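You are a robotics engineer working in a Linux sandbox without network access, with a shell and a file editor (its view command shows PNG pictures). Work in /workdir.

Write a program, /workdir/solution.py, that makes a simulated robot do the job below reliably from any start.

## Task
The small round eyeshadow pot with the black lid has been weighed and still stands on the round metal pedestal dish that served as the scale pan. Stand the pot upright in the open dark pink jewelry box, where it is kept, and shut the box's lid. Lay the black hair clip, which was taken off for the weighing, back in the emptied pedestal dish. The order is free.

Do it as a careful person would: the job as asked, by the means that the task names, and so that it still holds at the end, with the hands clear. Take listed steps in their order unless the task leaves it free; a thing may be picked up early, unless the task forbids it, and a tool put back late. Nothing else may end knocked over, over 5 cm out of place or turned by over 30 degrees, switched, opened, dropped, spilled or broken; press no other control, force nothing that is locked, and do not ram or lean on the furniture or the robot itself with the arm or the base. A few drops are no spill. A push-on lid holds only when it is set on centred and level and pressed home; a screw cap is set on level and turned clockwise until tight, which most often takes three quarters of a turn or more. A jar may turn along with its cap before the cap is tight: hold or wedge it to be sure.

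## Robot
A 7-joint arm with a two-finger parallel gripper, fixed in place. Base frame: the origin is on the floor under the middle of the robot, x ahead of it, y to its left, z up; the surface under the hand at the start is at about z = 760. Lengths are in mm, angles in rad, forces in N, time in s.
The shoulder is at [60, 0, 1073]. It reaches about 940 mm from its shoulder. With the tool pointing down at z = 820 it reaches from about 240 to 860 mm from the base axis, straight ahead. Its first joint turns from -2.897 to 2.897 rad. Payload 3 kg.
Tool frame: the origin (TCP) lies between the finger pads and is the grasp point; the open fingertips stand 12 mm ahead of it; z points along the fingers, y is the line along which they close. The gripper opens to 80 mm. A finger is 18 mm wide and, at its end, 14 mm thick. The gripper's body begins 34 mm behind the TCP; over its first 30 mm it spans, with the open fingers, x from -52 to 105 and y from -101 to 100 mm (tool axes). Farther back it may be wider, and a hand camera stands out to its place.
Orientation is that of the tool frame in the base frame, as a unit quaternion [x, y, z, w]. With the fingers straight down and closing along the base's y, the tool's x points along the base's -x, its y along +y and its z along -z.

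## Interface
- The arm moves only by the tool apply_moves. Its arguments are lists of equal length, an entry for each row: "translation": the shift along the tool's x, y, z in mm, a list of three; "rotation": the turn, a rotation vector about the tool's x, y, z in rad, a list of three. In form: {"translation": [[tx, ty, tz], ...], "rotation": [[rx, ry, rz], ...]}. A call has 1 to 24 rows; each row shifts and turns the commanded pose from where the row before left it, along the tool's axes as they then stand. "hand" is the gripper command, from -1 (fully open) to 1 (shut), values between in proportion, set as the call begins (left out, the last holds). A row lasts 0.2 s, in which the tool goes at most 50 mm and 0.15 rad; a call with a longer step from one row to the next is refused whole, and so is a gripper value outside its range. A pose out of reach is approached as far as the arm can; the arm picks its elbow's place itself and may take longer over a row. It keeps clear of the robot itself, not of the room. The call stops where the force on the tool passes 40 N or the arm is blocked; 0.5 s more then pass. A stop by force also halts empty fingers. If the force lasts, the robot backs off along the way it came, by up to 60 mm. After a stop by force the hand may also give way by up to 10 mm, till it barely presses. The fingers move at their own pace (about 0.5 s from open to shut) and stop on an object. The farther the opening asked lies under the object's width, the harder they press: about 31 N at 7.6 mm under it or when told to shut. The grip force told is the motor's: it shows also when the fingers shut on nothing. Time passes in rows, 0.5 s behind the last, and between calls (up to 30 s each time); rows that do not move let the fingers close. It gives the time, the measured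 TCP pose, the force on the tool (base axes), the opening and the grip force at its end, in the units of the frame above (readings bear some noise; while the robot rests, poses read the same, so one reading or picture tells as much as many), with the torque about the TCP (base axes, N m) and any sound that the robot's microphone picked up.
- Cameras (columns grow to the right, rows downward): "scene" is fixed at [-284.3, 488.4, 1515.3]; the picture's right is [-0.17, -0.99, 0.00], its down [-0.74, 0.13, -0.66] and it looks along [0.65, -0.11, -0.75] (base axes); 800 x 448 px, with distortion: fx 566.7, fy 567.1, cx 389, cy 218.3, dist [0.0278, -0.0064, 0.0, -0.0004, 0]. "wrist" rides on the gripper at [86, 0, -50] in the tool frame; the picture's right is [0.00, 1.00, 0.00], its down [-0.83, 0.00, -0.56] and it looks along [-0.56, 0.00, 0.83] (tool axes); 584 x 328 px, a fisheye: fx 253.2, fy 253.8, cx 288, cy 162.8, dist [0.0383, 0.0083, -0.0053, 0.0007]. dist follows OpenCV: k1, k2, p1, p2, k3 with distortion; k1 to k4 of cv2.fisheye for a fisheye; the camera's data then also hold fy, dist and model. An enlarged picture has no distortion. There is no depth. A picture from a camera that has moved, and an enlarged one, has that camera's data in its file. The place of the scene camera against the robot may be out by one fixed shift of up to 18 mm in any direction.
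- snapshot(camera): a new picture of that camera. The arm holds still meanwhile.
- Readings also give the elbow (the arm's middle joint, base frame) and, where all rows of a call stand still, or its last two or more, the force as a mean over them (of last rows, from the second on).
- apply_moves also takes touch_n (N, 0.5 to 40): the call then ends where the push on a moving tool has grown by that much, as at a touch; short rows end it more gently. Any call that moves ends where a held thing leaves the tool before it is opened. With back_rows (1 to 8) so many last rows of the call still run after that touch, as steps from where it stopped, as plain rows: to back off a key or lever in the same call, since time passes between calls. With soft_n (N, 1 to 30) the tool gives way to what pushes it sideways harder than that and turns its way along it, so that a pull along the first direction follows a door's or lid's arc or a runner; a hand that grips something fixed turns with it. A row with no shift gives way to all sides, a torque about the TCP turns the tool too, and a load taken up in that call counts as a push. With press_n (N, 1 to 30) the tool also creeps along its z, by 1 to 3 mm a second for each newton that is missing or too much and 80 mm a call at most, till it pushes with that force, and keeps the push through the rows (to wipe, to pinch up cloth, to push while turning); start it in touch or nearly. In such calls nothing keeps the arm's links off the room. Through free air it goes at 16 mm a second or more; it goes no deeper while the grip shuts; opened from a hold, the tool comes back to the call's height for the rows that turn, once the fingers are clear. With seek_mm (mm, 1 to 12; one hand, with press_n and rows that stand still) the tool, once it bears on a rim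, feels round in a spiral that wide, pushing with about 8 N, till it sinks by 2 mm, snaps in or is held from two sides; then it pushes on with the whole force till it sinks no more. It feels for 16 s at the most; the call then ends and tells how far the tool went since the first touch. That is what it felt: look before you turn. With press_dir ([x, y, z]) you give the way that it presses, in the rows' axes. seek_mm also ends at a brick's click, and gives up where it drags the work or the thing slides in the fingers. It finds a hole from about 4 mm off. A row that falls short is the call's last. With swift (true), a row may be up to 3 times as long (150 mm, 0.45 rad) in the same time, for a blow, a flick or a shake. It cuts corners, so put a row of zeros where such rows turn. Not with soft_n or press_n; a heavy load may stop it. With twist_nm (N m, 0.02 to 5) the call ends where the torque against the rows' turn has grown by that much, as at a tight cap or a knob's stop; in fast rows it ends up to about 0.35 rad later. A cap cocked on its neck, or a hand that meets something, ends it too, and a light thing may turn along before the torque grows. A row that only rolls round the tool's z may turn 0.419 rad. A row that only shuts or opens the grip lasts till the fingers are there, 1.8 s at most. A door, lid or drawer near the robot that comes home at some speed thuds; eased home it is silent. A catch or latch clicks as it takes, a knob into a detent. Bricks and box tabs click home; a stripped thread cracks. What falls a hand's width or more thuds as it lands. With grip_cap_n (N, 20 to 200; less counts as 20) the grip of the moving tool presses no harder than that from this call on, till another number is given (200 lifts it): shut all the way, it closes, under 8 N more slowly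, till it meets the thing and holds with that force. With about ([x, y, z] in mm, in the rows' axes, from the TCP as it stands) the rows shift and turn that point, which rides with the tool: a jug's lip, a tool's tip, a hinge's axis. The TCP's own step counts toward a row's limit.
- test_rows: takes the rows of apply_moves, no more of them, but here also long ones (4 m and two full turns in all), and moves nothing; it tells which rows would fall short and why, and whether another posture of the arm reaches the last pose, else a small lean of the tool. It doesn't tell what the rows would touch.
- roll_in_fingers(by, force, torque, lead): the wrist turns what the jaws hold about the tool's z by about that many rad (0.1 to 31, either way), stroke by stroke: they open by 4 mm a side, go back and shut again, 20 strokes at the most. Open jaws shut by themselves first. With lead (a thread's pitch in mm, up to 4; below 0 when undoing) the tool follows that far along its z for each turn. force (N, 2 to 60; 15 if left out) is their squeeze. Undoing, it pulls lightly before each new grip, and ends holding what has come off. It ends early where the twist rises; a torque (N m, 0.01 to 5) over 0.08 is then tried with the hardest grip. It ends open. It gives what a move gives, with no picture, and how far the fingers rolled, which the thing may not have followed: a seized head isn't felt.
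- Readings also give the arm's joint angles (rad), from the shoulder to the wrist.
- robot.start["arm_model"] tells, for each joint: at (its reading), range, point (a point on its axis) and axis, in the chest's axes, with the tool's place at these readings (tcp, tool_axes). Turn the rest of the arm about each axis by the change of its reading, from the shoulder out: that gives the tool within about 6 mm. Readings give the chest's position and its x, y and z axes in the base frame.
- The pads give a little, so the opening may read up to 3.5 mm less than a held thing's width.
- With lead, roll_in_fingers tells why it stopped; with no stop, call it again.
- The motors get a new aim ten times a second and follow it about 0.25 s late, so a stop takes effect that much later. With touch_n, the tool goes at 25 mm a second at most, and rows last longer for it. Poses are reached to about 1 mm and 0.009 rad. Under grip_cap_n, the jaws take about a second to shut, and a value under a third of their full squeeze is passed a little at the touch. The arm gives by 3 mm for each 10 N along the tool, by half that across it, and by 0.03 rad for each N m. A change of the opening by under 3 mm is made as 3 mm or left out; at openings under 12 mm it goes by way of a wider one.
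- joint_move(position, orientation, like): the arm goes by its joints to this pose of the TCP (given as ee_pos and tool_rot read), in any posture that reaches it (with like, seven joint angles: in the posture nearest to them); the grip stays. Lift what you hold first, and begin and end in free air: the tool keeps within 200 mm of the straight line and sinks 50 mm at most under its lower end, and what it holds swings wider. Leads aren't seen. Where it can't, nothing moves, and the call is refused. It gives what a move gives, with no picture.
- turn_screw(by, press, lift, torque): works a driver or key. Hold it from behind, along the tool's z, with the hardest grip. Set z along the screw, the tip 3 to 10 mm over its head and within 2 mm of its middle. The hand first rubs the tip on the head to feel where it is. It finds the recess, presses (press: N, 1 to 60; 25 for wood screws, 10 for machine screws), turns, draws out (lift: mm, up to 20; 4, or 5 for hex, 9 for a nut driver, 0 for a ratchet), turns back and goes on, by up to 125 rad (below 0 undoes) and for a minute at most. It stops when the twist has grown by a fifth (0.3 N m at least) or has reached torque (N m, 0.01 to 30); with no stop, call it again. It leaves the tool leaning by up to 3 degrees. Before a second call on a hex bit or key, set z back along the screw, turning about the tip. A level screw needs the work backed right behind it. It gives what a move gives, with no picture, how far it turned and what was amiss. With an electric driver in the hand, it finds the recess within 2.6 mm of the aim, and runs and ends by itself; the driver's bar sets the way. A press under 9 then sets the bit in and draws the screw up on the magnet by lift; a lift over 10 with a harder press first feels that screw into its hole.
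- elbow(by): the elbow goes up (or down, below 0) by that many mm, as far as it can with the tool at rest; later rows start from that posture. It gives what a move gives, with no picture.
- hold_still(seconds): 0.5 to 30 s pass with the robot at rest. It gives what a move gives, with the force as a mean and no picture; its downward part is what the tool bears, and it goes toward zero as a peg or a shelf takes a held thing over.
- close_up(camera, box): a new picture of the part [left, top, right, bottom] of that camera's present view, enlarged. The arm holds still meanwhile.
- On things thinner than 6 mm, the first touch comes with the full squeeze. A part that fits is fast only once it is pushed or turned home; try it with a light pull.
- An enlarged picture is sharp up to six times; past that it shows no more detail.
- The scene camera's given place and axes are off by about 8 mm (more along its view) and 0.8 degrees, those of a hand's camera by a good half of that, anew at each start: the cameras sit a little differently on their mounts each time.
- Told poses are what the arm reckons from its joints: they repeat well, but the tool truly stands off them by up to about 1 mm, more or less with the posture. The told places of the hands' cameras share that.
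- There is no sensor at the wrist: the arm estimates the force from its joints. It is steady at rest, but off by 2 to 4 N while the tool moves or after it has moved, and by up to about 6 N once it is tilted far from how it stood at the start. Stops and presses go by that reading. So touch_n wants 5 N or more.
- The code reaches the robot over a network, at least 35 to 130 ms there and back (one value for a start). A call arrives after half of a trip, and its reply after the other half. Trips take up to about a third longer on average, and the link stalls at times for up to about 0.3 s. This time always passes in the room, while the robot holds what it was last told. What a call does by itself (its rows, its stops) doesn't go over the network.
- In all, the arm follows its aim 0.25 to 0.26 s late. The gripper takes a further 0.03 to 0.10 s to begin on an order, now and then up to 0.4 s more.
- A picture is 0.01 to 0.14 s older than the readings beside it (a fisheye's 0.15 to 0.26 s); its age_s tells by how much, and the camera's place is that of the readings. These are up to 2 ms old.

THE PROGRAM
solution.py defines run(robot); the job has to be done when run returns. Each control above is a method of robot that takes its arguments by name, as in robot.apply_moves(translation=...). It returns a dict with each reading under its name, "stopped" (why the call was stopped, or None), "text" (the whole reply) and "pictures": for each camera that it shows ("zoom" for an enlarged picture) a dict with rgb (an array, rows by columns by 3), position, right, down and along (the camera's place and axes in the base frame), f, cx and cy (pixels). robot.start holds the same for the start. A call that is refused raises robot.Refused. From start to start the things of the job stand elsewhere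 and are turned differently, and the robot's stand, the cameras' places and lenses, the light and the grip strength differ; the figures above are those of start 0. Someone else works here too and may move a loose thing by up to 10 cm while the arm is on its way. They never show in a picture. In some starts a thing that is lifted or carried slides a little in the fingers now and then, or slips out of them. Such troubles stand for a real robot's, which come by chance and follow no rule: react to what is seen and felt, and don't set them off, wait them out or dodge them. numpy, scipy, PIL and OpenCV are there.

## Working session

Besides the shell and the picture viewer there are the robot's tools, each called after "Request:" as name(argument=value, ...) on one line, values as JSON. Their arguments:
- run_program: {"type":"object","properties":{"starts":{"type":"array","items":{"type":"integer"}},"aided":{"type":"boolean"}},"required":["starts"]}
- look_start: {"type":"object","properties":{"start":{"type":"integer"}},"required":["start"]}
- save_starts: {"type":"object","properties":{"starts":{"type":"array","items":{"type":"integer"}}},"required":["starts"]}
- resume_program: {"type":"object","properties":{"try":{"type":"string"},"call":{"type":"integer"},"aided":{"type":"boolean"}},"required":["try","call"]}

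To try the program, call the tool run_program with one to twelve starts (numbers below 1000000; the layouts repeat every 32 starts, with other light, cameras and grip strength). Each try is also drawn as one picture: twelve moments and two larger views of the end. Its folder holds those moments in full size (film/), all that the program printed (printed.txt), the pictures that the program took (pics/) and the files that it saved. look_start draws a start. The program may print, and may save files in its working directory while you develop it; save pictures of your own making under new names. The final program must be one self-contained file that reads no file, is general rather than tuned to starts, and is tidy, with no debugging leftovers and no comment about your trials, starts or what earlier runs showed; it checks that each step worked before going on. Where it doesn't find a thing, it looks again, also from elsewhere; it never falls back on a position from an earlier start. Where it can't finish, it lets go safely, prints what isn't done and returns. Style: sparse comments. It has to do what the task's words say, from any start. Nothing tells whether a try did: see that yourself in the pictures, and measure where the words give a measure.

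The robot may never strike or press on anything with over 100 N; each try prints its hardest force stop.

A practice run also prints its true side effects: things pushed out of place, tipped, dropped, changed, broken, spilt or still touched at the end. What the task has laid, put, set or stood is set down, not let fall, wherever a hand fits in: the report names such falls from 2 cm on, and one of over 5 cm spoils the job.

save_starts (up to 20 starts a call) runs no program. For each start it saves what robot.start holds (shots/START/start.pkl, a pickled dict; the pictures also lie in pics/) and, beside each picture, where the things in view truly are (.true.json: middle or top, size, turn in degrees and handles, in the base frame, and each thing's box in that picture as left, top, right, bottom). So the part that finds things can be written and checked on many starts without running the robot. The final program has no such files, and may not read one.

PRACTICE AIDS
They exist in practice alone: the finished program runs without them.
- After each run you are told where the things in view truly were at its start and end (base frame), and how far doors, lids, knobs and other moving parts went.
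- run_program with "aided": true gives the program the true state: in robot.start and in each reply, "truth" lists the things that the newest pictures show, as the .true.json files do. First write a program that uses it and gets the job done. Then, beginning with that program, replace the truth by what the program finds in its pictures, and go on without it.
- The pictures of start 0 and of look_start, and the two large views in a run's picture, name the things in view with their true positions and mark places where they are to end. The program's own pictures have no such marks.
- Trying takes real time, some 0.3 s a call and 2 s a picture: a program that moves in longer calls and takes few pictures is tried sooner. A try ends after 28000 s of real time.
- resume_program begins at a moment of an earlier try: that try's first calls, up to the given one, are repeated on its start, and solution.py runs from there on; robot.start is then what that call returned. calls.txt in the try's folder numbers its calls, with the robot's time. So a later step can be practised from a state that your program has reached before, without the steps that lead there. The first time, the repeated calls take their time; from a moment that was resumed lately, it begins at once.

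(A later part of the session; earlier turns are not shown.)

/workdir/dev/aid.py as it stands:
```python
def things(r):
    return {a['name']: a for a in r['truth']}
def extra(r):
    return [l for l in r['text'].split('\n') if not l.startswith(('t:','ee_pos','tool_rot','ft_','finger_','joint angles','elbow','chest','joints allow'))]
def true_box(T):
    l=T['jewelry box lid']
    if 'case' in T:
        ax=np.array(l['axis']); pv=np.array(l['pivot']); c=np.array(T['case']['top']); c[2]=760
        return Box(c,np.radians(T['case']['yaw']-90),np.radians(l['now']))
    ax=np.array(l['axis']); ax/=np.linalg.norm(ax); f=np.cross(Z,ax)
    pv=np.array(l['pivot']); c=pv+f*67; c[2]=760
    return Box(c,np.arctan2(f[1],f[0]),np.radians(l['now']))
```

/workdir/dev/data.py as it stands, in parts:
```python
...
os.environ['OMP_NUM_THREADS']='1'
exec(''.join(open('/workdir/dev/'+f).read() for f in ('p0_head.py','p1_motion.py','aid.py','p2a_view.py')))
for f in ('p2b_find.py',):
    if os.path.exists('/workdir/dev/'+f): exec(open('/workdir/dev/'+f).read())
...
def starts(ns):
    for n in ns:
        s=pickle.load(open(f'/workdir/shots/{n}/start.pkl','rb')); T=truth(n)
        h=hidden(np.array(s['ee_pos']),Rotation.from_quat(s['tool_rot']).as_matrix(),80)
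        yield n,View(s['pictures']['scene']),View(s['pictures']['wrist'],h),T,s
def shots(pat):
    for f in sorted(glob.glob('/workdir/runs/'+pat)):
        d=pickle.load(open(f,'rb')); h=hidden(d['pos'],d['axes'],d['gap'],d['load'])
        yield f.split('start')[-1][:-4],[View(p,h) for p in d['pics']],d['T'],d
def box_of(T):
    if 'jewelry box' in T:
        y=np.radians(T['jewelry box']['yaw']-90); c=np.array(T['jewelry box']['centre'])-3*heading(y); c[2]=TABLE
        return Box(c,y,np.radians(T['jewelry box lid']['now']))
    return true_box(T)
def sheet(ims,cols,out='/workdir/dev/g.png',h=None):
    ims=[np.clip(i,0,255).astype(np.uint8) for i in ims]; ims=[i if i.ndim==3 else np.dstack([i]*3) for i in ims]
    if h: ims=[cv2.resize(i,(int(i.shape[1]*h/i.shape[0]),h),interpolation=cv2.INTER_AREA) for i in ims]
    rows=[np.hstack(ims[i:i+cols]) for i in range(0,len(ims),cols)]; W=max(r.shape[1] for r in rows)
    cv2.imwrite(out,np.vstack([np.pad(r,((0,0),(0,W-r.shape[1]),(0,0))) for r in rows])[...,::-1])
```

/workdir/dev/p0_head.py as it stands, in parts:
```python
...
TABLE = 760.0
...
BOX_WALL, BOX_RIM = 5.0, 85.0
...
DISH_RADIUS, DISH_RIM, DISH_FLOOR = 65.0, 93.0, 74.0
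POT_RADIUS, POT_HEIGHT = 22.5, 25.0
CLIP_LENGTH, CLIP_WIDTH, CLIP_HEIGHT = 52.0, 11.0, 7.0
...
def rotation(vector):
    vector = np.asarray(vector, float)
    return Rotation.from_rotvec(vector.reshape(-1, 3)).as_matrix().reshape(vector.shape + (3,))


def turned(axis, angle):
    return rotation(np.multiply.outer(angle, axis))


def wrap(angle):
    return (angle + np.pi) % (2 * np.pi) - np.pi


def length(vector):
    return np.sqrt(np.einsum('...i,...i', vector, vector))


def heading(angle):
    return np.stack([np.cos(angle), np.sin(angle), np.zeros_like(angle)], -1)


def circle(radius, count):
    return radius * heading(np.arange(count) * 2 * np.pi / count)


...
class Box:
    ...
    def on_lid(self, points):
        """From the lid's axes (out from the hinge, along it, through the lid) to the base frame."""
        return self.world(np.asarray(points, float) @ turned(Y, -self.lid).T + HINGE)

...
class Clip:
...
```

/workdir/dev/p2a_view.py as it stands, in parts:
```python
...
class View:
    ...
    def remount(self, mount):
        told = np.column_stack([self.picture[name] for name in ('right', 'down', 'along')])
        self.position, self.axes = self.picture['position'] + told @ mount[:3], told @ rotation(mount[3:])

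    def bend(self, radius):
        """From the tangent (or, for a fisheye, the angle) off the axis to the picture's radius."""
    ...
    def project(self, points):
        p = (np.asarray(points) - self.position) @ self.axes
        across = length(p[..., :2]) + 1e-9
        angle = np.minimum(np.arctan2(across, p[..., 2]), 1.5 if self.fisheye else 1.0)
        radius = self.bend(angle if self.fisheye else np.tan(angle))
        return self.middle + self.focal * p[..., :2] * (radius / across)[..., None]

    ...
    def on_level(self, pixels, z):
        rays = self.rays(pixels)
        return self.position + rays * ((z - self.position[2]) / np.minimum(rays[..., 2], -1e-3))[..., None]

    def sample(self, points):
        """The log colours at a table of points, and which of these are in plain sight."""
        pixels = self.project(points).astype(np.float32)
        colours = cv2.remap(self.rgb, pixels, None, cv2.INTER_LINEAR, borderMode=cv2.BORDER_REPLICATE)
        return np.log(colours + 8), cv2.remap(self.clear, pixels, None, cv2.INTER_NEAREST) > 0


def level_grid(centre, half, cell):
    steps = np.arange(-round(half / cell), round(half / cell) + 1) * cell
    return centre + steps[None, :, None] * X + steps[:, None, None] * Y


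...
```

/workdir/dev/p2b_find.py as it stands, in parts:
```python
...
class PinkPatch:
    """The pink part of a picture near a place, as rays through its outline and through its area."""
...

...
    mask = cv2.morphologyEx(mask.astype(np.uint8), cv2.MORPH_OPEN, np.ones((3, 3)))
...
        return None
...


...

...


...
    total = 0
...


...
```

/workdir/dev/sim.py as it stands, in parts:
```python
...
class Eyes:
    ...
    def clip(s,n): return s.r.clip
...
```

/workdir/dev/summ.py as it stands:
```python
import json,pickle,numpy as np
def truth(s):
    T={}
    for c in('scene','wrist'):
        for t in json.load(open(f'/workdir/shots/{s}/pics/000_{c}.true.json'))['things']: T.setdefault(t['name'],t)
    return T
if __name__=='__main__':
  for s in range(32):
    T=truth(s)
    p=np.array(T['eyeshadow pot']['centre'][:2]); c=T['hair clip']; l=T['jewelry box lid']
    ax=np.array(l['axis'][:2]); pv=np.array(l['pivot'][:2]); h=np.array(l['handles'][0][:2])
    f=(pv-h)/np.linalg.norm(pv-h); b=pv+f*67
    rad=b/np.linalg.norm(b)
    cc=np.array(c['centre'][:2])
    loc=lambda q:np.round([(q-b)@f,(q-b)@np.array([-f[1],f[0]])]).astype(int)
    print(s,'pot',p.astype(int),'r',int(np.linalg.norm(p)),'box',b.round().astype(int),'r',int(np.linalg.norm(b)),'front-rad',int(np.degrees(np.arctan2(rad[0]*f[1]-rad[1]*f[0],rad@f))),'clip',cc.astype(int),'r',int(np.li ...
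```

View /workdir/dev/g.png

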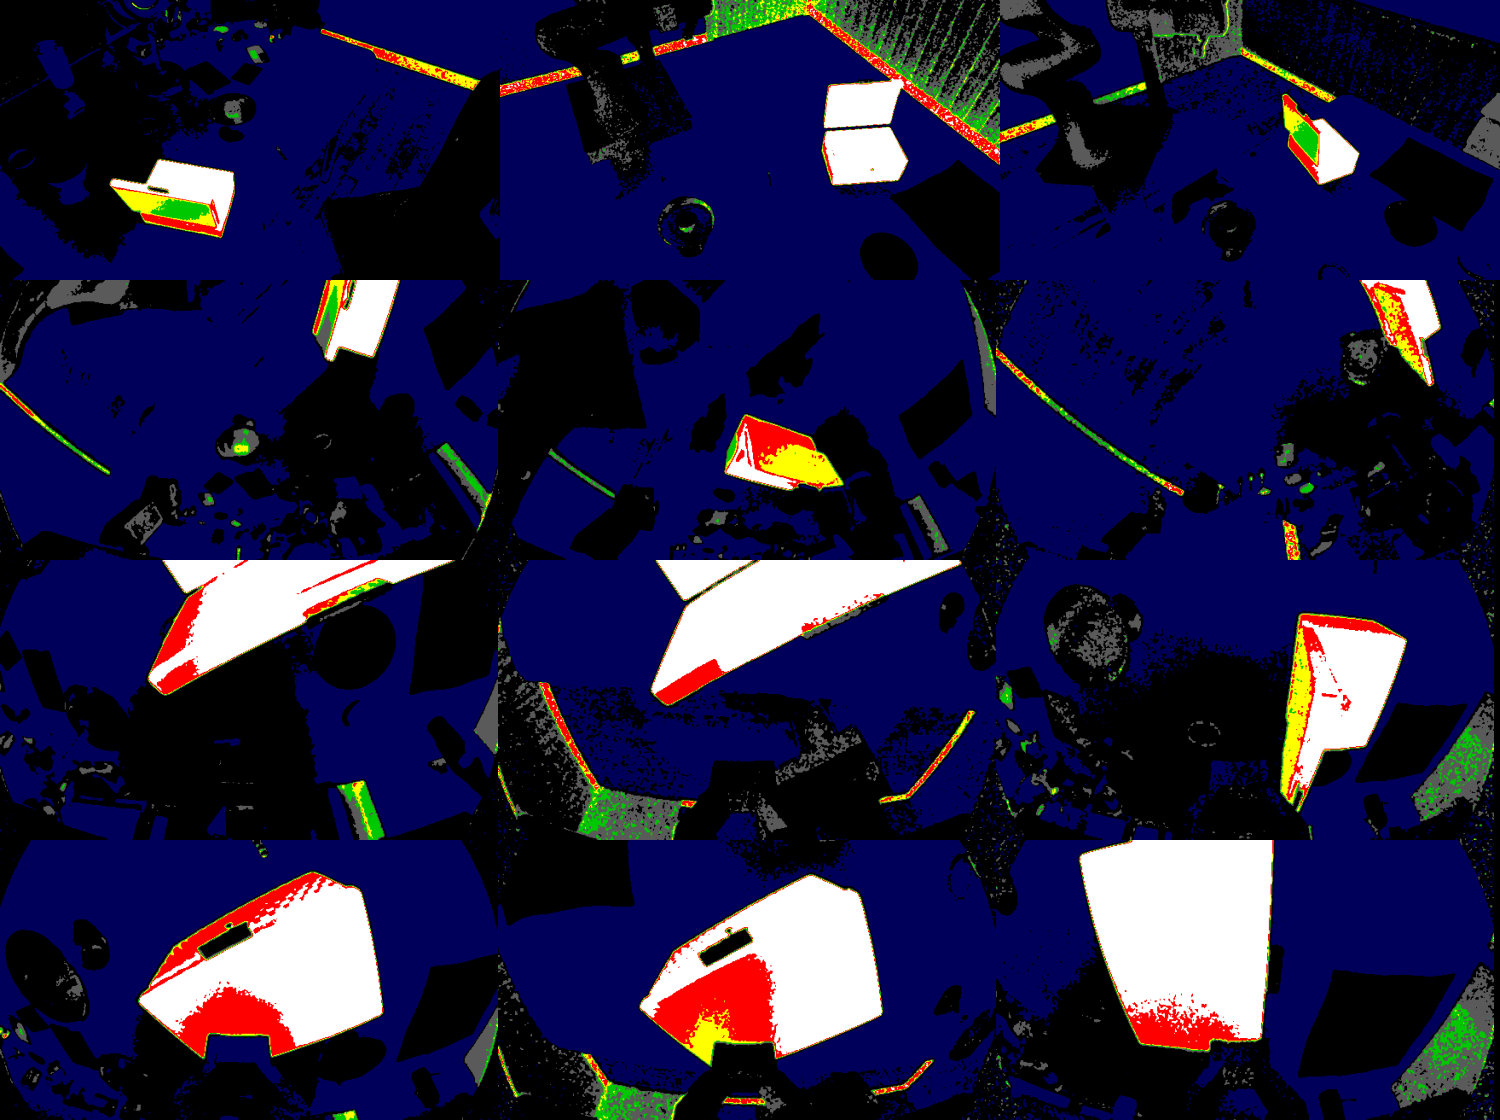

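```bash
cd /workdir/dev && python3 - <<'E'
s=open('p2b_find.py').read()
s=s[:s.index("def pink_patches")]
s+='''def pink_patch(view, near=None):
    """Near a known place even faintly pink faces count; elsewhere they would take in the walls."""
    pinkness = np.log(cv2.GaussianBlur(view.rgb, (0, 0), 0.8) + 8) @ [1, -1.9, 0.9]
    mask = (pinkness > (0.62 if near is None else 0.3)) & (view.clear > 0)
    if near is not None:
        rays = view.rays(np.argwhere(mask)[:, ::-1])
        mask[mask] = length(np.cross(rays, near + BOX_RIM * Z - view.position)) < 270
    mask = cv2.morphologyEx(mask.astype(np.uint8), cv2.MORPH_OPEN, np.ones((3, 3)))
    labels, count = ndimage.label(cv2.dilate(mask, np.ones((11, 11))))
    sizes = ndimage.sum(mask * np.clip(pinkness - 0.5, 0, 0.5), labels, range(count + 1))
    if sizes.max() < 300:
        return None
    mask = ndimage.binary_fill_holes((labels == sizes.argmax()) & (mask > 0))
    patch = PinkPatch(view, mask, ndimage.distance_transform_edt(~mask) < 0.5 * np.sqrt(mask.sum()))
    return patch if len(patch.rim) > 40 else None


# ---------------------------------------------------------------- finding round things

def ring_edges(view, centre, radius, reach, count=72, step=0.25):
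    """Colour steps across a level circle: (angles by radii by colours), their points and validity."""
    radii = radius + np.arange(-reach - 1.5, reach + 1.51, step)
    points = centre + circle(1.0, count)[:, None] * radii[:, None]
    colours, clear = view.sample(points)
    sigma = max(0.4, 0.7 * length(centre - view.position) / view.focal[0]) / step
    steps = ndimage.gaussian_filter1d(colours, sigma, axis=1, order=1, mode='nearest') * sigma * 2.5
    keep = np.abs(radii - radius) <= reach
    return steps[:, keep], points[:, keep], clear.all(1)


def ring_votes(strength, radius, cell, count=48):
    """Mean over a circle round each cell of strength(direction), a map for each outward direction."""
    total = 0
    for outward in circle(1.0, count)[:, :2]:
        shift = np.float32([[1, 0, -radius / cell * outward[0]], [0, 1, -radius / cell * outward[1]]])
        votes = strength(outward).astype(np.float32)
        total = total + cv2.warpAffine(votes, shift, votes.shape[::-1])
    return total / count


def slopes(view, points, sigma):
    colours, clear = view.sample(points)
    clear = ndimage.binary_erosion(clear, iterations=2)[..., None]
    return [ndimage.gaussian_filter(colours, (sigma, sigma, 0), order=order) * sigma * 2.5 * clear
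            for order in ((0, 1, 0), (1, 0, 0))]


def dish_votes(view, centre, half, cell):
    """For each place of a level grid, how much of a dark dish's rim is seen round it."""
    points = level_grid(centre * (1, 1, 0) + (TABLE + DISH_RIM) * Z, half + DISH_RADIUS, cell)
    dx, dy = (slope[..., :2].mean(-1) for slope in slopes(view, points, 1.0))
    size = np.hypot(dx, dy) + 1e-6
    votes = ring_votes(lambda out: np.minimum(size / 0.35, 1) * np.clip(
        ((dx * out[0] + dy * out[1]) / size - 0.85) / 0.1, 0, 1), DISH_RADIUS, cell)
    colours, clear = view.sample(points)
    light = colours[..., 1]
    inner, outer = (ring_votes(lambda _: light, radius, cell, 16) for radius in (30, DISH_RADIUS + 15))
    return points, votes * np.clip((outer - inner + 0.2) / 0.6, 0, 1) * clear
'''
open('p2b_find.py','w').write(s)
E
cat > t_dish.py <<'E'
from data import *
def one(a):
    n,sc,wr,T,s=a; o=f'{n} '; d=np.array(T['eyeshadow pot']['centre'][:2]); R=[]
    for v in (sc,wr):
        t0=time.time(); P,V=dish_votes(v,np.array([60.,0,0]),820,4.)
        r=length(P[...,:2]-[60,0]); V=V*(r<830)*(r>250)
        near=length(P[...,:2]-d)<50; i=np.argmax(V*near); R+=[V.flat[i],(V*~near).max()]
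        j=np.argmax(V*~near)
        o+=f' | {V.flat[i]:.2f} vs {(V*~near).max():.2f} {(P.reshape(-1,3)[i,:2]-d).round()} {(P.reshape(-1,3)[j,:2]-d).round()}'
    return o,R
from multiprocessing import Pool
np.set_printoptions(suppress=True); A=[]
with Pool(2) as p:
    for l,R in p.imap(one,starts(range(52))):
        A.append(R)
        if R[0]<R[1]+.2 or R[2]<R[3]+.2: print(l)
print(np.percentile(A,[0,10,50,90,100],axis=0).round(2))
E
time python3 t_dish.py
```

```text
2  | 0.79 vs 0.61 [-4. -9.] [-252.  499.] | 0.65 vs 0.35 [ 0. -5.] [ 120. -457.]
3  | 0.44 vs 0.45 [ 0. -5.] [-948. -941.] | 0.48 vs 0.31 [8. 3.] [-88.  31.]
21  | 0.59 vs 0.44 [11. 14.] [-297.  206.] | 0.80 vs 0.28 [-9. -2.] [387. -98.]
30  | 0.92 vs 0.35 [13. -2.] [-159.  -10.] | 0.00 vs 0.47 [-1431.  -974.] [-439.  202.]
34  | 0.78 vs 0.61 [ 0. -1.] [304.  -1.] | 0.88 vs 0.52 [-4. -1.] [-32. 359.]
35  | 0.80 vs 0.37 [16.  2.] [-164.   50.] | 0.29 vs 0.36 [-48.  10.] [-460.   18.]
36  | 0.66 vs 0.66 [ 43. -15.] [ 47. -19.] | 0.84 vs 0.28 [-5.  1.] [235.  41.]
41  | 0.91 vs 0.44 [-17.  -4.] [-149.  388.] | 0.58 vs 0.41 [3. 8.] [-357.  340.]
[[0.44 0.35 0.   0.28]
 [0.72 0.37 0.66 0.31]
 [0.81 0.43 0.84 0.41]
 [0.97 0.49 0.95 0.52]
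 [0.99 0.66 0.99 0.57]]
real	0m11.429s
user	0m20.047s
sys	0m1.334s
```

```bash
cd /workdir/dev && cat > t_mir.py <<'E'
from data import *
names={}
for n in range(32):
    T=truth(n)
    if n+32<52:
        for k,v in truth(n+32).items(): T.setdefault(k,v)
    for k in T: names[k]=names.get(k,0)+1
    if 'mirror head' not in T: print(n,'no mirror'); continue
    m=np.array(T['mirror head']['centre'],float); b=box_of(T); d=np.array(T['eyeshadow pot']['centre']); c=np.array(T['hair clip']['centre'])
    lid=b.on_lid([150,0,0])
    print(n,'r',int(length(m[:2]-[60,0])),'box',int(length((m-b.foot)[:2])),'lid',int(length((m-lid)[:2])),'dish',int(length((m-d)[:2])),'clip',int(length((m-c)[:2])),'box-dish',int(length((b.foot-d)[:2])),end=' | ' if n%2==0 else '\n')
print(names)
E
python3 t_mir.py
```

```text
0 r 886 box 511 lid 594 dish 342 clip 499 box-dish 268 | 1 no mirror
2 no mirror
3 no mirror
4 no mirror
5 no mirror
6 no mirror
7 no mirror
8 no mirror
9 no mirror
10 no mirror
11 no mirror
12 no mirror
13 no mirror
14 no mirror
15 r 888 box 549 lid 550 dish 347 clip 577 box-dish 400
16 no mirror
17 no mirror
18 r 888 box 525 lid 443 dish 356 clip 667 box-dish 347 | 19 no mirror
20 no mirror
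21 no mirror
22 no mirror
23 no mirror
24 no mirror
25 no mirror
26 no mirror
27 no mirror
28 no mirror
29 no mirror
30 no mirror
31 no mirror
{'eyeshadow pot': 32, 'case': 31, 'jewelry box lid': 32, 'hair clip': 32, 'clip stand': 32, 'eyeshadow pot lid': 21, 'pedestal dish': 16, 'black hair clip arm': 15, 'jewelry box': 13, 'mirror head': 3}
```

```bash
cd /workdir/dev && cat > t_top.py <<'E'
from data import *
ims=[]
for n in range(32):
    vs=[a for k in (n,n+32) if k<52 for a in starts([k])]; T=vs[0][3]; b=box_of(T); d=np.array([*T['eyeshadow pot']['centre'][:2],760.])
    a=np.arctan2(*(d+b.foot)[1::-1]); c=heading(a)*700+765*Z
    P=level_grid(np.zeros(3),500,4.)@turned(Z,a+np.pi/2).T; P=P[:,::-1]+c
    im=np.zeros(P.shape); 
    for v in [x[2] for x in vs]+[x[1] for x in vs][::-1]:
        col,ok=v.sample(P); im[ok]=np.exp(col[ok])-8
    for p,cl in ((b.foot,(0,255,0)),(d,(0,255,255)),(b.on_lid([150,0,0]),(255,255,255))):
        i=np.unravel_index(length(P[...,:2]-p[:2]).argmin(),P.shape[:2]); cv2.circle(im,(int(i[1]),int(i[0])),3,cl,-1)
    ims.append(im[:200]*1.2)
sheet(ims,7)
E
python3 t_top.py
```

```text
(no output)
```

View /workdir/dev/g.png

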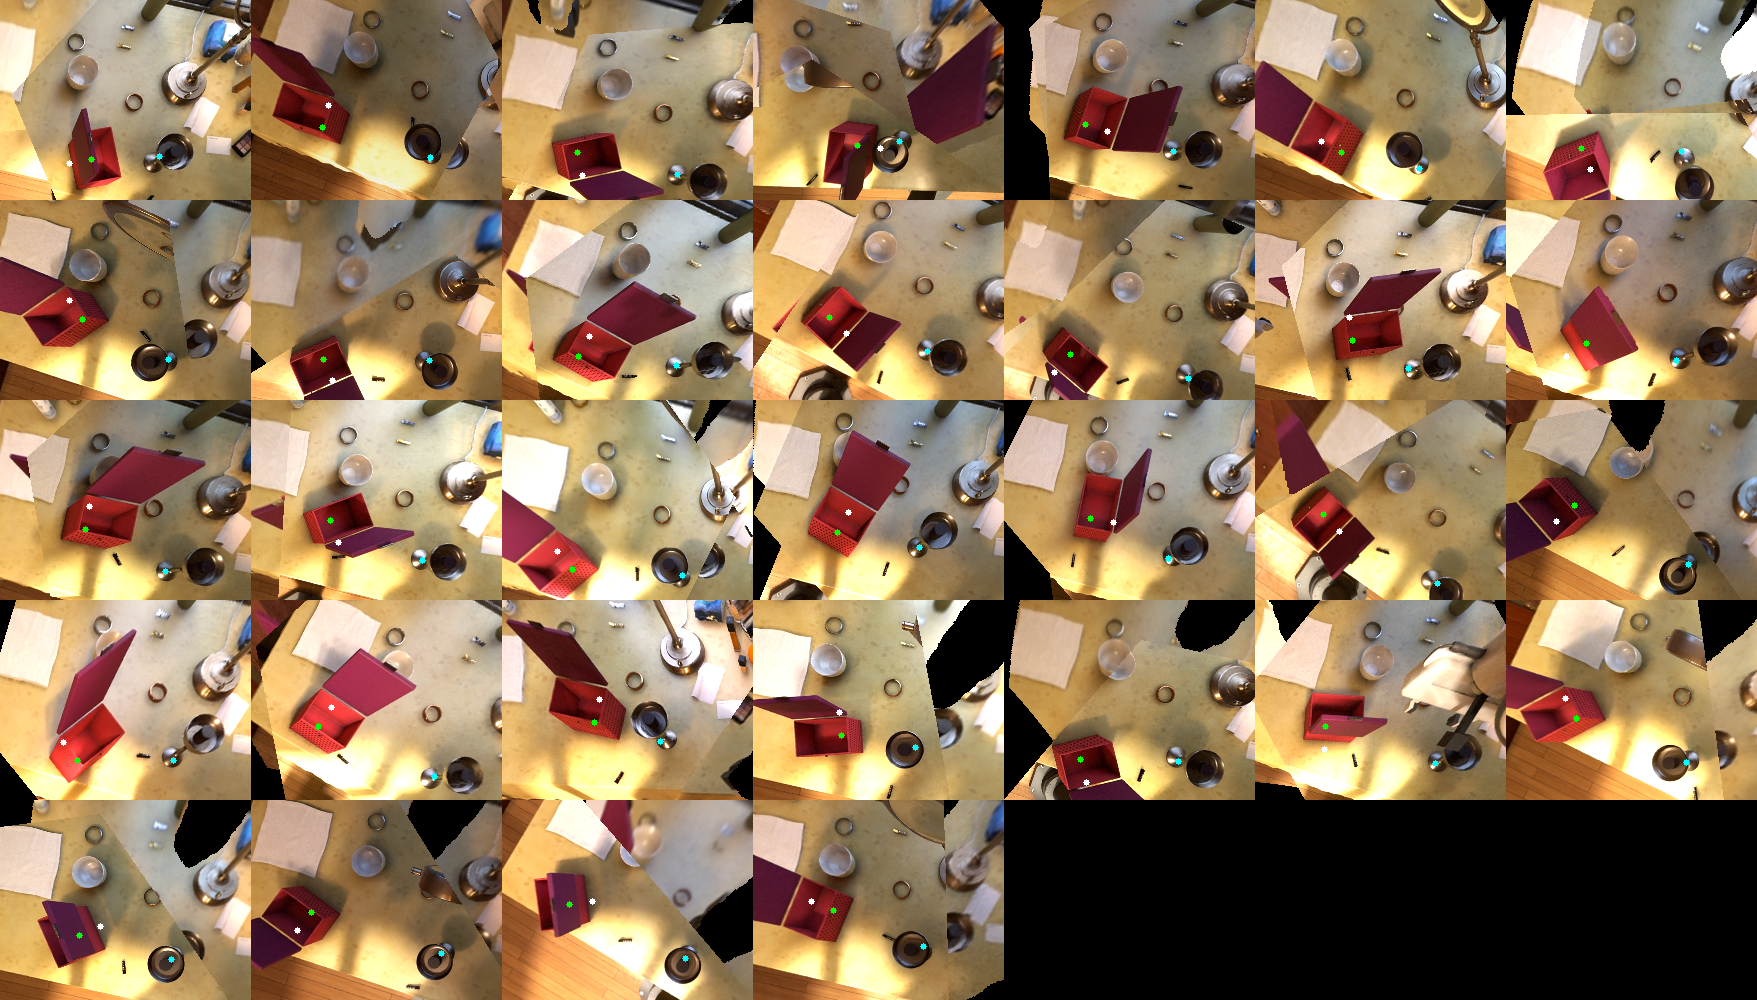

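```bash
cd /workdir/dev && python3 - <<'E'
s=open('p2b_find.py').read()
a=s.index("def ring_edges"); b=s.index("def ring_votes")
s=s[:a]+'''def trace_ring(view, centre, radius, reaches, dark_inside):
    """Fits a level circle to the colour steps near it; returns its centre and the points on it."""
    spokes = circle(1.0, 72)
    for reach in reaches:
        radii = radius + np.arange(-reach - 2, reach + 2.01, 0.2)
        points = centre + spokes[:, None] * radii[:, None]
        colours, clear = view.sample(points)
        colours = np.exp(colours) / np.exp(colours).mean(1, keepdims=True)
        sigma = max(0.4, 0.7 * length(centre - view.position) / view.focal[0]) / 0.2
        steps = ndimage.gaussian_filter1d(colours, sigma, axis=1, order=1, mode='nearest') * sigma * 2.5
        steps = steps[..., :2].mean(-1) if dark_inside else length(steps)
        steps = steps * (np.abs(radii - radius) <= reach)
        edge = points[range(72), steps.argmax(1)][clear.all(1) & (steps.max(1) > (0.2 if dark_inside else 0.08))]
        if len(edge) < 12:
            return centre, edge[:0]
        fit = optimize.least_squares(lambda xy: length(edge[:, :2] - xy) - radius, centre[:2],
                                     loss='cauchy', f_scale=reach / 4)
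        centre = np.array([*fit.x, centre[2]])
    return centre, edge[np.abs(fit.fun) < 1.2 + 0.2 * reach]


'''+s[b:]
s+='''

def calibrate(rims, foot):
    """The hand camera's mount, from the dish's rim as seen in several views."""
    def misses(x):
        parts = [x[:3] / 3, x[3:6] / 0.005, (x[8:] - DISH_RADIUS) / 0.4]
        for view, pixels in rims:
            view.remount(x[:6])
            off = length(view.on_level(pixels, TABLE + DISH_RIM)[:, :2] - x[6:8]) - x[8]
            parts.append(0.7 * np.tanh(off))
        return np.concatenate(parts)

    def rough(x):
        return np.concatenate([x[:3] / 3, x[3:6] / 0.005] + [
            0.5 * (length(view.remount(x[:6]).on_level(pixels, TABLE + DISH_RIM)[:, :2] - x[6:8]) - DISH_RADIUS)
            for view, pixels in rims])
    scale = [1, 1, 1, 0.004, 0.004, 0.004, 1, 1]
    x = optimize.least_squares(rough, [0, 0, 0, 0, 0, 0, *foot[:2]], x_scale=scale).x
    fit = optimize.least_squares(misses, [*x, DISH_RADIUS], x_scale=scale + [1])
    return fit.x, fit.fun
'''
open('p2b_find.py','w').write(s)
s=open('p2a_view.py').read()
s=s.replace("told @ rotation(mount[3:])\n","told @ rotation(mount[3:])\n        return self\n")
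open('p2a_view.py','w').write(s)
E
cat > t_cal.py <<'E'
from data import *
np.set_printoptions(suppress=True,linewidth=160)
M={}
for run in sorted(glob.glob('/workdir/runs/01[34]*')):
    r=run.split('/')[-1]; rims=[]; o=''
    for n,vs,T,d in shots(r+'/v0[012]_dish.pkl'):
        t=np.array([*T['eyeshadow pot']['centre'][:2],760.])
        P,V=dish_votes(vs[0],t+[20,-30,0],120,2.); c=P.reshape(-1,3)[V.argmax()]
        c,e=trace_ring(vs[1],c,DISH_RADIUS,(5,2.5),True); rims.append((vs[1],vs[1].project(e)))
        o+=f' {V.max():.2f} {len(e)} {(c-t)[:2].round(1)} r{length(e-c).mean():.1f}'
    x,f=calibrate(rims,c); M[r]=x[:6]
    print(r[4:],o,'=>',x[:3].round(1),np.degrees(x[3:6]).round(2),(x[6:8]-t[:2]).round(1),x[8].round(1),'rms',(f[7:].std()/.7).round(2))
pickle.dump(M,open('mounts.pkl','wb'))
E
python3 t_cal.py
```

```text
start9  0.90 63 [-2.2 -1.1] r64.8 0.99 72 [ 2.1 -1.1] r64.7 0.99 72 [2.3 3. ] r64.8 => [ 2.  -0.9 -1.3] [0.06 0.13 0.06] [-0.2  0.9] 64.9 rms 0.29
start12  0.98 59 [-7.8  1. ] r64.5 0.99 63 [-2.  -7.7] r64.6 0.97 65 [ 7.3 -3.2] r64.3 => [1.7 5.8 2.4] [-0.26  0.08  0.02] [-0.   0.1] 65.0 rms 0.3
start15  0.97 63 [-2.4  1.8] r64.7 1.00 72 [-1.4 -0.8] r64.7 0.99 66 [ 0.8 -0.4] r64.6 => [-0.1  1.6  0.2] [-0.06  0.02  0.01] [-0.6  0.9] 65.0 rms 0.34
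start18  0.93 53 [-1.7 -1.5] r64.3 0.97 65 [ 1.  -2.5] r64.3 0.98 57 [ 3.8 -0.9] r64.4 => [ 1.3  2.1 -1.1] [-0.1   0.05  0.01] [ 0.5 -0.3] 64.9 rms 0.19
start20  1.00 64 [ 2.8 -1.9] r65.5 0.99 61 [2.6 2. ] r65.7 1.00 59 [-0.7  2.3] r65.5 => [-0.7 -2.5  0.6] [ 0.09 -0.02 -0.  ] [ 0.6 -0.3] 65.1 rms 0.37
start27  0.87 38 [5.3 3.3] r64.5 0.89 45 [0.8 5. ] r64.4 0.95 39 [-0.3 -1.3] r64.5 => [-2.3 -0.5 -4.4] [ 0.06 -0.1  -0.03] [1.3 1.2] 64.7 rms 0.18
start29  0.81 35 [3.3 3.2] r64.6 0.82 32 [1.1 3.5] r64.7 0.88 32 [ 1.8 -0.7] r64.6 => [-1.1  1.2 -4.8] [-0.02 -0.07 -0.03] [0.8 1.2] 64.7 rms 0.26
start3  0.65 45 [ 2.4 -2.3] r65.0 0.93 72 [1.7 4. ] r65.2 0.85 72 [-4.1  3.6] r65.1 => [ 0.4 -3.  -1.3] [ 0.17 -0.01 -0.01] [-0.9  0.8] 64.9 rms 0.43
start4  0.99 40 [ 4.3 -2. ] r65.5 1.00 40 [5.6 4.7] r65.5 1.00 41 [-4.2  4.8] r65.5 => [ 0.8 -5.6  0.7] [0.24 0.05 0.01] [-0.3  0.7] 65.1 rms 0.46
```

```bash
cd /workdir/dev && cat > t_cal2.py <<'E'
from data import *
ims=[]
for pat in ('014_start29/v00*','014_start4/v00*','014_start27/v00*','014_start3/v00*'):
  for n,vs,T,d in shots(pat):
    t=np.array([*T['eyeshadow pot']['centre'][:2],853.]); v=vs[1]
    c,e=trace_ring(v,t,DISH_RADIUS,(8,5,2.5),True); im=v.rgb*1.5; im[v.clear==0]*=.4
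    for u in v.project(e): cv2.circle(im,(int(u[0]),int(u[1])),2,(0,255,0),-1)
    ims.append(im)
sheet(ims,4,h=380)
E
python3 t_cal2.py
```

```text
(no output)
```

View /workdir/dev/g.png

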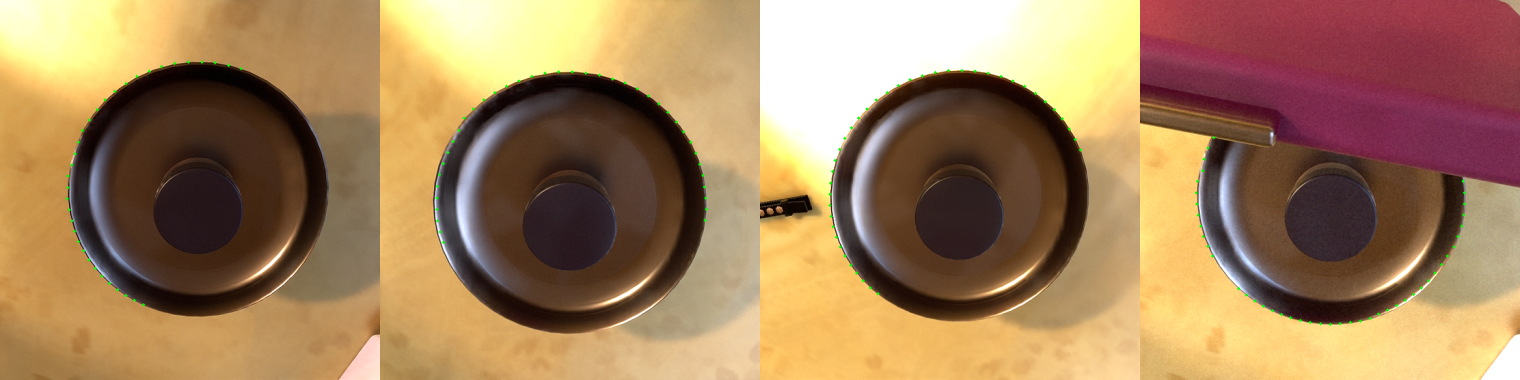

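```bash
cd /workdir/dev && python3 - <<'E'
s=open('p2b_find.py').read()
a=s.index("        fit = optimize.least_squares(lambda xy"); b=s.index("def ring_votes")
s=s[:a]+'''        fit = optimize.least_squares(lambda x: np.r_[length(edge[:, :2] - x[:2]) - x[2], [x[2] - size] * 3],
                                     [*centre[:2], radius], loss='soft_l1', f_scale=reach / 8)
        centre, radius = np.array([*fit.x[:2], centre[2]]), fit.x[2]
    return centre, edge[np.abs(fit.fun[:-3]) < 0.4 * reach]


'''+s[b:]
s=s.replace("    spokes = circle(1.0, 72)\n","    spokes, size = circle(1.0, 72), radius\n")
s+='''

def lid_votes(view, centre, half, cell):
    """For each place of a level grid, how much of the outline of the pot's lid is seen round it."""
    points = level_grid(centre, half + POT_RADIUS, cell)
    dx, dy = slopes(view, points, 1.0)
    size = np.hypot(length(dx), length(dy)) + 1e-6
    votes = ring_votes(lambda out: np.clip(size / 0.08 - 0.3, 0, 1) * np.clip(
        (length(dx * out[0] + dy * out[1]) / size - 0.85) / 0.1, 0, 1), POT_RADIUS, cell)
    return points, votes
'''
open('p2b_find.py','w').write(s)
E
python3 t_cal.py; cat > t_pot.py <<'E'
from data import *
np.set_printoptions(suppress=True,linewidth=160); M=pickle.load(open('mounts.pkl','rb')); ims=[]
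for r in M:
    o=r[4:]
    for n,vs,T,d in shots(r+'/v*_pot.pkl'):
        t=np.array(T['eyeshadow pot']['centre'])+15*Z; t[2]=859 if t[2]>830 else 790; v=vs[-1].remount(M[r])
        P,V=lid_votes(v,t+[6,-9,0],50,.8); i=V.argmax(); c=P.reshape(-1,3)[i]; far=(V*(length(P-c)>8)).max()
        c2,e=trace_ring(v,c,POT_RADIUS,(2,1.5),False); col=np.exp(v.sample(c2+np.array([circle(q,12) for q in (4,10,16)]))[0]).reshape(-1,3)-8
        o+=f' | {V.max():.2f}/{far:.2f} {len(e)} {(c2-t)[:2].round(1)} r{length(e-c2).mean():.1f} {np.median(col,0).round().astype(int)}'
    print(o)
E
python3 t_pot.py
```

```text
start9  0.90 63 [-2.2 -1.1] r64.8 0.99 68 [ 2.1 -1.1] r64.8 0.99 71 [2.3 3. ] r64.8 => [ 2.  -0.9 -1.2] [0.06 0.13 0.05] [-0.1  0.9] 64.9 rms 0.26
start12  0.98 57 [-7.8  1.3] r64.4 0.99 62 [-2.  -7.7] r64.6 0.97 65 [ 7.3 -3.2] r64.3 => [1.7 5.8 2.3] [-0.25  0.07  0.02] [-0.   0.1] 65.0 rms 0.29
start15  0.97 62 [-2.5  1.8] r64.7 1.00 65 [-1.5 -0.8] r64.8 0.99 67 [ 0.7 -0.4] r64.6 => [-0.1  1.6  0.3] [-0.05  0.02  0.02] [-0.6  0.9] 65.0 rms 0.3
start18  0.93 53 [-2.4 -0.8] r64.1 0.97 67 [ 0.6 -3. ] r64.2 0.98 71 [ 3.  -0.9] r64.1 => [ 1.1  2.1 -1.3] [-0.08  0.07  0.03] [ 0.4 -0.4] 64.9 rms 0.29
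start20  1.00 59 [ 2.7 -2.6] r65.9 0.99 70 [3.2 1.5] r66.0 1.00 66 [-0.1  2.6] r65.9 => [-0.7 -2.9  1.3] [0.06 0.03 0.03] [ 0.8 -0.3] 65.1 rms 0.31
start27  0.87 71 [3.6 3. ] r63.4 0.89 65 [-0.3  4.1] r63.7 0.95 72 [-1.8 -0.6] r63.5 => [-2.3 -0.5 -5. ] [ 0.03 -0.08 -0.02] [1.  1.2] 64.7 rms 0.3
start29  0.81 64 [0.8 2. ] r62.9 0.82 69 [-0.7  1.3] r62.7 0.88 71 [-0.8 -0.1] r62.8 => [-1.1  1.5 -6. ] [ 0.   -0.02  0.01] [0.2 1. ] 64.6 rms 0.36
start3  0.65 44 [ 2.4 -2.2] r65.1 0.93 61 [1.8 4.2] r65.4 0.85 67 [-4.1  3.7] r65.2 => [ 0.3 -3.  -1.1] [ 0.18 -0.   -0.01] [-0.8  0.8] 65.0 rms 0.37
start4  0.99 62 [ 6.1 -3.4] r67.3 1.00 61 [4.5 6.8] r67.2 1.00 71 [-6.1  6.6] r67.1 => [ 1.1 -6.8  2.6] [0.29 0.04 0.01] [-0.7  0.6] 65.2 rms 0.28
start9 | 0.85/0.56 42 [0.3 0.5] r22.5 [24 17 20] | 0.87/0.52 60 [0.4 0.7] r21.8 [25 16 19] | 0.78/0.52 53 [0.3 0.5] r22.1 [20  6  8]
start12 | 0.93/0.46 43 [0.8 0. ] r22.7 [29 19 23] | 0.83/0.47 60 [0.8 0.7] r21.8 [25 15 18] | 0.99/0.63 65 [1.7 0.1] r21.9 [39 32 38]
start15 | 0.92/0.48 44 [-0.3  0.9] r22.4 [38 25 29] | 0.89/0.51 61 [-0.2  0.8] r21.9 [35 21 24] | 0.99/0.58 69 [-0.6  0.1] r22.0 [62 44 39]
start18 | 0.95/0.55 47 [ 0.8 -0.1] r22.3 [24 16 19] | 0.87/0.51 54 [0.7 0.2] r21.9 [23 14 17] | 0.81/0.52 54 [0.4 0.1] r22.0 [22 14 19]
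start20 | 0.98/0.53 51 [ 0.8 -0.2] r22.3 [37 24 22] | 0.96/0.47 66 [ 0.5 -0.7] r22.0 [31 19 17] | 0.93/0.51 62 [ 0.1 -0.3] r21.9 [31 19 17] | 0.96/0.48 64 [0.3 0.1] r22.0 [31 19 17] | 0.80/0.48 54 [-1.   0.5] r21.6 [84 70 58]
start27 | 0.97/0.52 52 [0.9 1.2] r22.1 [35 23 19] | 0.89/0.52 60 [2.4 0.5] r21.7 [43 29 22] | 0.96/0.60 66 [-0.4  0.4] r21.9 [42 22 23] | 0.98/0.70 63 [0.3 2.2] r21.9 [47 29 27] | 0.99/0.70 64 [0.2 2.3] r21.9 [45 28 26] | 0.99/0.70 64 [-0.   2.3] r22.0 [52 32 30] | 0.99/0.70 63 [-0.1  2.7] r21.9 [51 31 29] | 0.99/0.68 62 [-0.1  3.1] r22.0 [53 33 30] | 0.98/0.71 64 [-0.1  3.3] r22.0 [51 32 30]
start29 | 0.93/0.51 55 [-0.1  1.2] r21.7 [27 16 16] | 0.89/0.55 55 [-0.8  0.7] r21.9 [31 30 42] | 0.95/0.60 67 [1.4 0.2] r21.5 [27 13  9]
start3 | 0.83/0.48 34 [-0.1  1. ] r22.7 [35 24 27] | 0.84/0.52 63 [-0.7  2.4] r22.0 [28 18 24] | 0.84/0.48 54 [-0.8  0.1] r21.8 [26 14 16]
start4 | 0.92/0.45 49 [-0.3  0.9] r22.2 [33 21 21] | 0.90/0.52 61 [-0.3  1. ] r22.1 [31 19 21] | 0.90/0.44 58 [0.5 0.8] r22.1 [32 20 21] | 0.92/0.48 61 [0.6 0.7] r22.1 [33 20 22] | 0.97/0.59 68 [0.1 0.3] r22.1 [21 10 10] | 0.00/0.00 0 [-66.8 -81.8] rnan [255 231 139]/workdir/dev/t_pot.py:9: RuntimeWarning: Mean of empty slice.
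  o+=f' | {V.max():.2f}/{far:.2f} {len(e)} {(c2-t)[:2].round(1)} r{length(e-c2).mean():.1f} {np.median(col,0).round().astype(int)}'
numpy/_core/_methods.py:144: RuntimeWarning: invalid value encountered in scalar divide
  ret = ret.dtype.type(ret / rcount)
```

```bash
cd /workdir/dev && python3 - <<'E'
s=open('p2b_find.py').read()
s=s.replace('''np.clip(size / 0.08 - 0.3, 0, 1) * np.clip(
        (length(dx * out[0] + dy * out[1]) / size - 0.85) / 0.1, 0, 1), POT_RADIUS, cell)''','''np.clip(size / 0.06 - 0.3, 0, 1) * np.clip(
        (length(dx * out[0] + dy * out[1]) / size - 0.8) / 0.15, -0.4, 1), POT_RADIUS - 0.5, cell)''')
s+='''

# ---------------------------------------------------------------- finding dark things

@dataclass
class Blob:
    centre: np.ndarray
    yaw: float
    long: float
    wide: float
    fill: float
    contrast: float


def dark_blobs(view, centre, half, cell, span):
    """Patches on a level plane that are darker than all round them and narrower than span."""
    points = level_grid(centre, half, cell)
    colours, clear = view.sample(points)
    light = cv2.GaussianBlur(colours[..., :2].mean(-1), (0, 0), 0.6)

    def disc(width):
        return cv2.getStructuringElement(cv2.MORPH_ELLIPSE, (int(width / cell) | 1,) * 2)

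    darkness = cv2.morphologyEx(light, cv2.MORPH_BLACKHAT, disc(span))
    clear = ndimage.binary_erosion(clear, iterations=2)
    for level in (0.3, 0.45, 0.6, 0.8, 1.0, 1.3):
        mask = cv2.morphologyEx((darkness > level).astype(np.uint8), cv2.MORPH_CLOSE, disc(5))
        mask = cv2.morphologyEx(ndimage.binary_fill_holes(mask).astype(np.uint8), cv2.MORPH_OPEN, disc(4))
        for contour in cv2.findContours(mask, cv2.RETR_EXTERNAL, cv2.CHAIN_APPROX_NONE)[0]:
            columns, rows = contour[:, 0].T
            (u, v), sides, angle = cv2.minAreaRect(contour)
            wide, long = cell * (np.sort(sides) + 0.5)
            if 30 < long < 90 and clear[rows, columns].all():
                inside = cv2.drawContours(np.zeros_like(mask), [contour], 0, 1, -1) > 0
                yield Blob(points[0, 0] + cell * (u * X + v * Y), np.radians(angle + 90 * (sides[0] < sides[1])),
                           long, wide, cv2.contourArea(contour) / max(np.prod(sides), 1), np.median(darkness[inside]))


def clip_sightings(view, centre, half, cell):
    """Clip-shaped dark patches, the likeliest first, as (misfit, clip) pairs."""
    found = []
    for blob in dark_blobs(view, centre, half, cell, 30):
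        ray = blob.centre - view.position
        slant = np.abs(ray @ turned(Z, blob.yaw) / ray[2]) * CLIP_HEIGHT * 0.7
        blur = cell + length(ray) / view.focal[0] * length(ray) / abs(ray[2])
        misfit = (abs(blob.long - CLIP_LENGTH - slant[0]) / (4 + blur) + abs(blob.wide - CLIP_WIDTH - slant[1]) / (3 + blur)
                  + max(0.8 - blob.fill, 0) / 0.15 + max(1.0 - blob.contrast, 0) / 0.4)
        if misfit < 2.5:
            found.append((misfit, Clip(blob.centre, blob.yaw), blob))
    return sorted(found, key=lambda pair: pair[0])
'''
open('p2b_find.py','w').write(s)
E
cat > t_clip.py <<'E'
from data import *
np.set_printoptions(suppress=True,linewidth=160); M=pickle.load(open('mounts.pkl','rb'))
for r in M:
    o=r[4:]
    for n,vs,T,d in shots(r+'/v*_clip.pkl'):
        t=np.array(T['hair clip']['centre'])-.5*Z; v=vs[-1].remount(M[r])
        if len(vs)<2: continue
        F=clip_sightings(v,t+[6,-9,0],70,.6)
        if not F: o+=' | none'; continue
        m,c,b=F[0]; o+=f' | z{t[2]:.0f} {m:.1f} {(c.centre-t)[:2].round(1)} {np.degrees(wrap(2*(c.yaw-np.radians(T["hair clip"]["yaw"]))))/2:.0f}d {b.long:.0f}x{b.wide:.0f} c{b.contrast:.1f}'
    print(o)
def one(a):
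    n,sc,wr,T,s=a; t=np.array(truth(n%32)['hair clip']['centre']); o=str(n)
    for v in (sc,wr):
        F=[f for f in clip_sightings(v,np.array([350,400,763.5]),520,1.5) if 300<length(f[1].centre[:2]-[60,0])<830]
        g=[f[0] for f in F if length(f[1].centre-t)<50]; w=[f[0] for f in F if length(f[1].centre-t)>=50]
        o+=f' {min(g,default=9):.1f}/{min(w,default=9):.1f}'
    return o
from multiprocessing import Pool
with Pool(2) as p: print(' | '.join(p.map(one,starts(range(52)))))
E
time python3 t_clip.py; python3 t_pot.py 2>/dev/null | sed 's/\[[^]]*\] r[^|]*//g'
```

```text
start9 | z764 0.8 [2.4 1.5] 1d 61x12 c2.2 | z764 0.1 [0.1 0.9] 0d 54x11 c2.2 | z838 0.1 [-0.   1.5] 1d 55x11 c1.4
start12 | none | z764 0.2 [ 1.4 -0.1] -1d 54x11 c2.0 | z838 0.4 [-0.1 -2.4] -1d 57x11 c1.2
start15 | none | z764 0.4 [-2.2  2.3] -1d 56x13 c2.1 | z838 0.9 [-2.1  2.3] -0d 60x10 c1.3
start18 | z764 0.1 [ 0.7 -0.1] 0d 55x11 c2.1 | z838 0.2 [ 0.  -1.9] 1d 55x11 c1.3
start20 | z764 0.2 [0.7 0.3] -0d 54x11 c1.9 | z838 0.2 [0.1 0.6] 0d 56x11 c1.3
start27
start29 | z764 0.3 [ 0.4 -0.7] 0d 53x11 c2.1 | z838 0.1 [ 1.  -0.9] 0d 55x11 c1.4
start3 | z764 0.2 [-0.4  0.5] 0d 54x11 c1.9 | z838 0.1 [-1.9 -0.5] 0d 55x11 c1.3
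start4 | z764 0.6 [-4.6  6.3] 0d 65x15 c1.6 | z764 0.1 [-0.4  0.4] 0d 53x11 c2.1 | none | z764 0.1 [0.2 0.6] 0d 55x11 c2.0 | z838 0.2 [-1.1 -0.1] -0d 56x11 c1.3
0 0.6/2.5 0.9/2.1 | 1 9.0/9.0 2.1/2.0 | 2 1.0/1.3 0.8/1.7 | 3 0.5/9.0 9.0/1.9 | 4 0.2/1.4 0.2/2.2 | 5 0.4/1.2 0.6/2.3 | 6 0.9/2.1 0.7/2.3 | 7 1.8/9.0 1.2/2.0 | 8 0.9/9.0 0.7/9.0 | 9 0.8/9.0 0.3/2.1 | 10 0.2/0.9 0.0/1.4 | 11 0.2/2.2 0.4/9.0 | 12 0.5/9.0 9.0/2.2 | 13 0.2/9.0 9.0/9.0 | 14 0.2/9.0 0.3/9.0 | 15 0.7/0.9 9.0/2.0 | 16 0.3/9.0 0.7/9.0 | 17 0.3/2.1 0.2/9.0 | 18 0.1/2.0 9.0/9.0 | 19 0.4/1.7 1.2/2.0 | 20 1.6/9.0 0.3/2.1 | 21 1.0/1.4 0.7/1.9 | 22 0.5/9.0 0.7/2.4 | 23 0.2/2.1 0.4/2.2 | 24 0.8/9.0 1.1/9.0 | 25 0.2/9.0 0.1/2.1 | 26 0.2/9.0 0.0/9.0 | 27 1.3/9.0 0.5/2.1 | 28 0.5/9.0 0.1/1.8 | 29 0.7/9.0 0.1/1.6 | 30 1.4/9.0 2.3/9.0 | 31 1.5/9.0 1.0/1.7 | 32 0.6/2.1 0.5/2.0 | 33 1.7/2.4 1.5/9.0 | 34 0.8/2.2 0.2/9.0 | 35 0.4/9.0 0.5/9.0 | 36 0.2/2.4 0.5/2.0 | 37 9.0/9.0 0.5/2.3 | 38 0.5/2.3 1.1/1.9 | 39 1.4/9.0 1.5/2.3 | 40 0.4/9.0 1.3/2.1 | 41 0.3/9.0 1.8/9.0 | 42 1.4/1.6 9.0/2.4 | 43 0.5/9.0 0.0/9.0 | 44 0.6/9.0 9.0/1.9 | 45 0.3/9.0 0.1/2.4 | 46 0.2/9.0 0.3/2.1 | 47 0.4/9.0 0.2/9.0 | 48 0.7/9.0 0.1/1.9 | 49 0.2/2.2 9.0/2.3 | 50 0.1/9.0 9.0/1.7 | 51 0.3/1.3 0.4/1.6
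start9 | 0.86/0.54 52 | 0.87/0.50 60 | 0.87/0.55 53 
start12 | 0.88/0.43 50 | 0.88/0.53 59 | 0.99/0.58 65 
start15 | 0.85/0.50 48 | 0.91/0.50 59 | 0.99/0.53 69 
start18 | 0.88/0.51 43 | 0.91/0.44 54 | 0.85/0.43 58 
start20 | 0.96/0.56 51 | 0.96/0.48 64 | 0.94/0.45 61 | 0.96/0.46 66 | 0.79/0.44 54 
start27 | 0.96/0.53 53 | 0.93/0.47 61 | 0.99/0.64 66 | 0.99/0.70 63 | 1.00/0.72 64 | 0.99/0.71 63 | 0.99/0.71 63 | 0.99/0.69 61 | 0.99/0.72 62 
start29 | 0.92/0.55 55 | 0.94/0.54 56 | 0.99/0.59 67 
start3 | 0.82/0.50 49 | 0.87/0.45 57 | 0.91/0.47 54 
start4 | 0.90/0.46 62 | 0.93/0.42 61 | 0.92/0.46 58 | 0.94/0.43 61 | 0.99/0.50 68 | 0.00/0.00 0 
real	0m14.952s
user	0m20.682s
sys	0m3.355s
```

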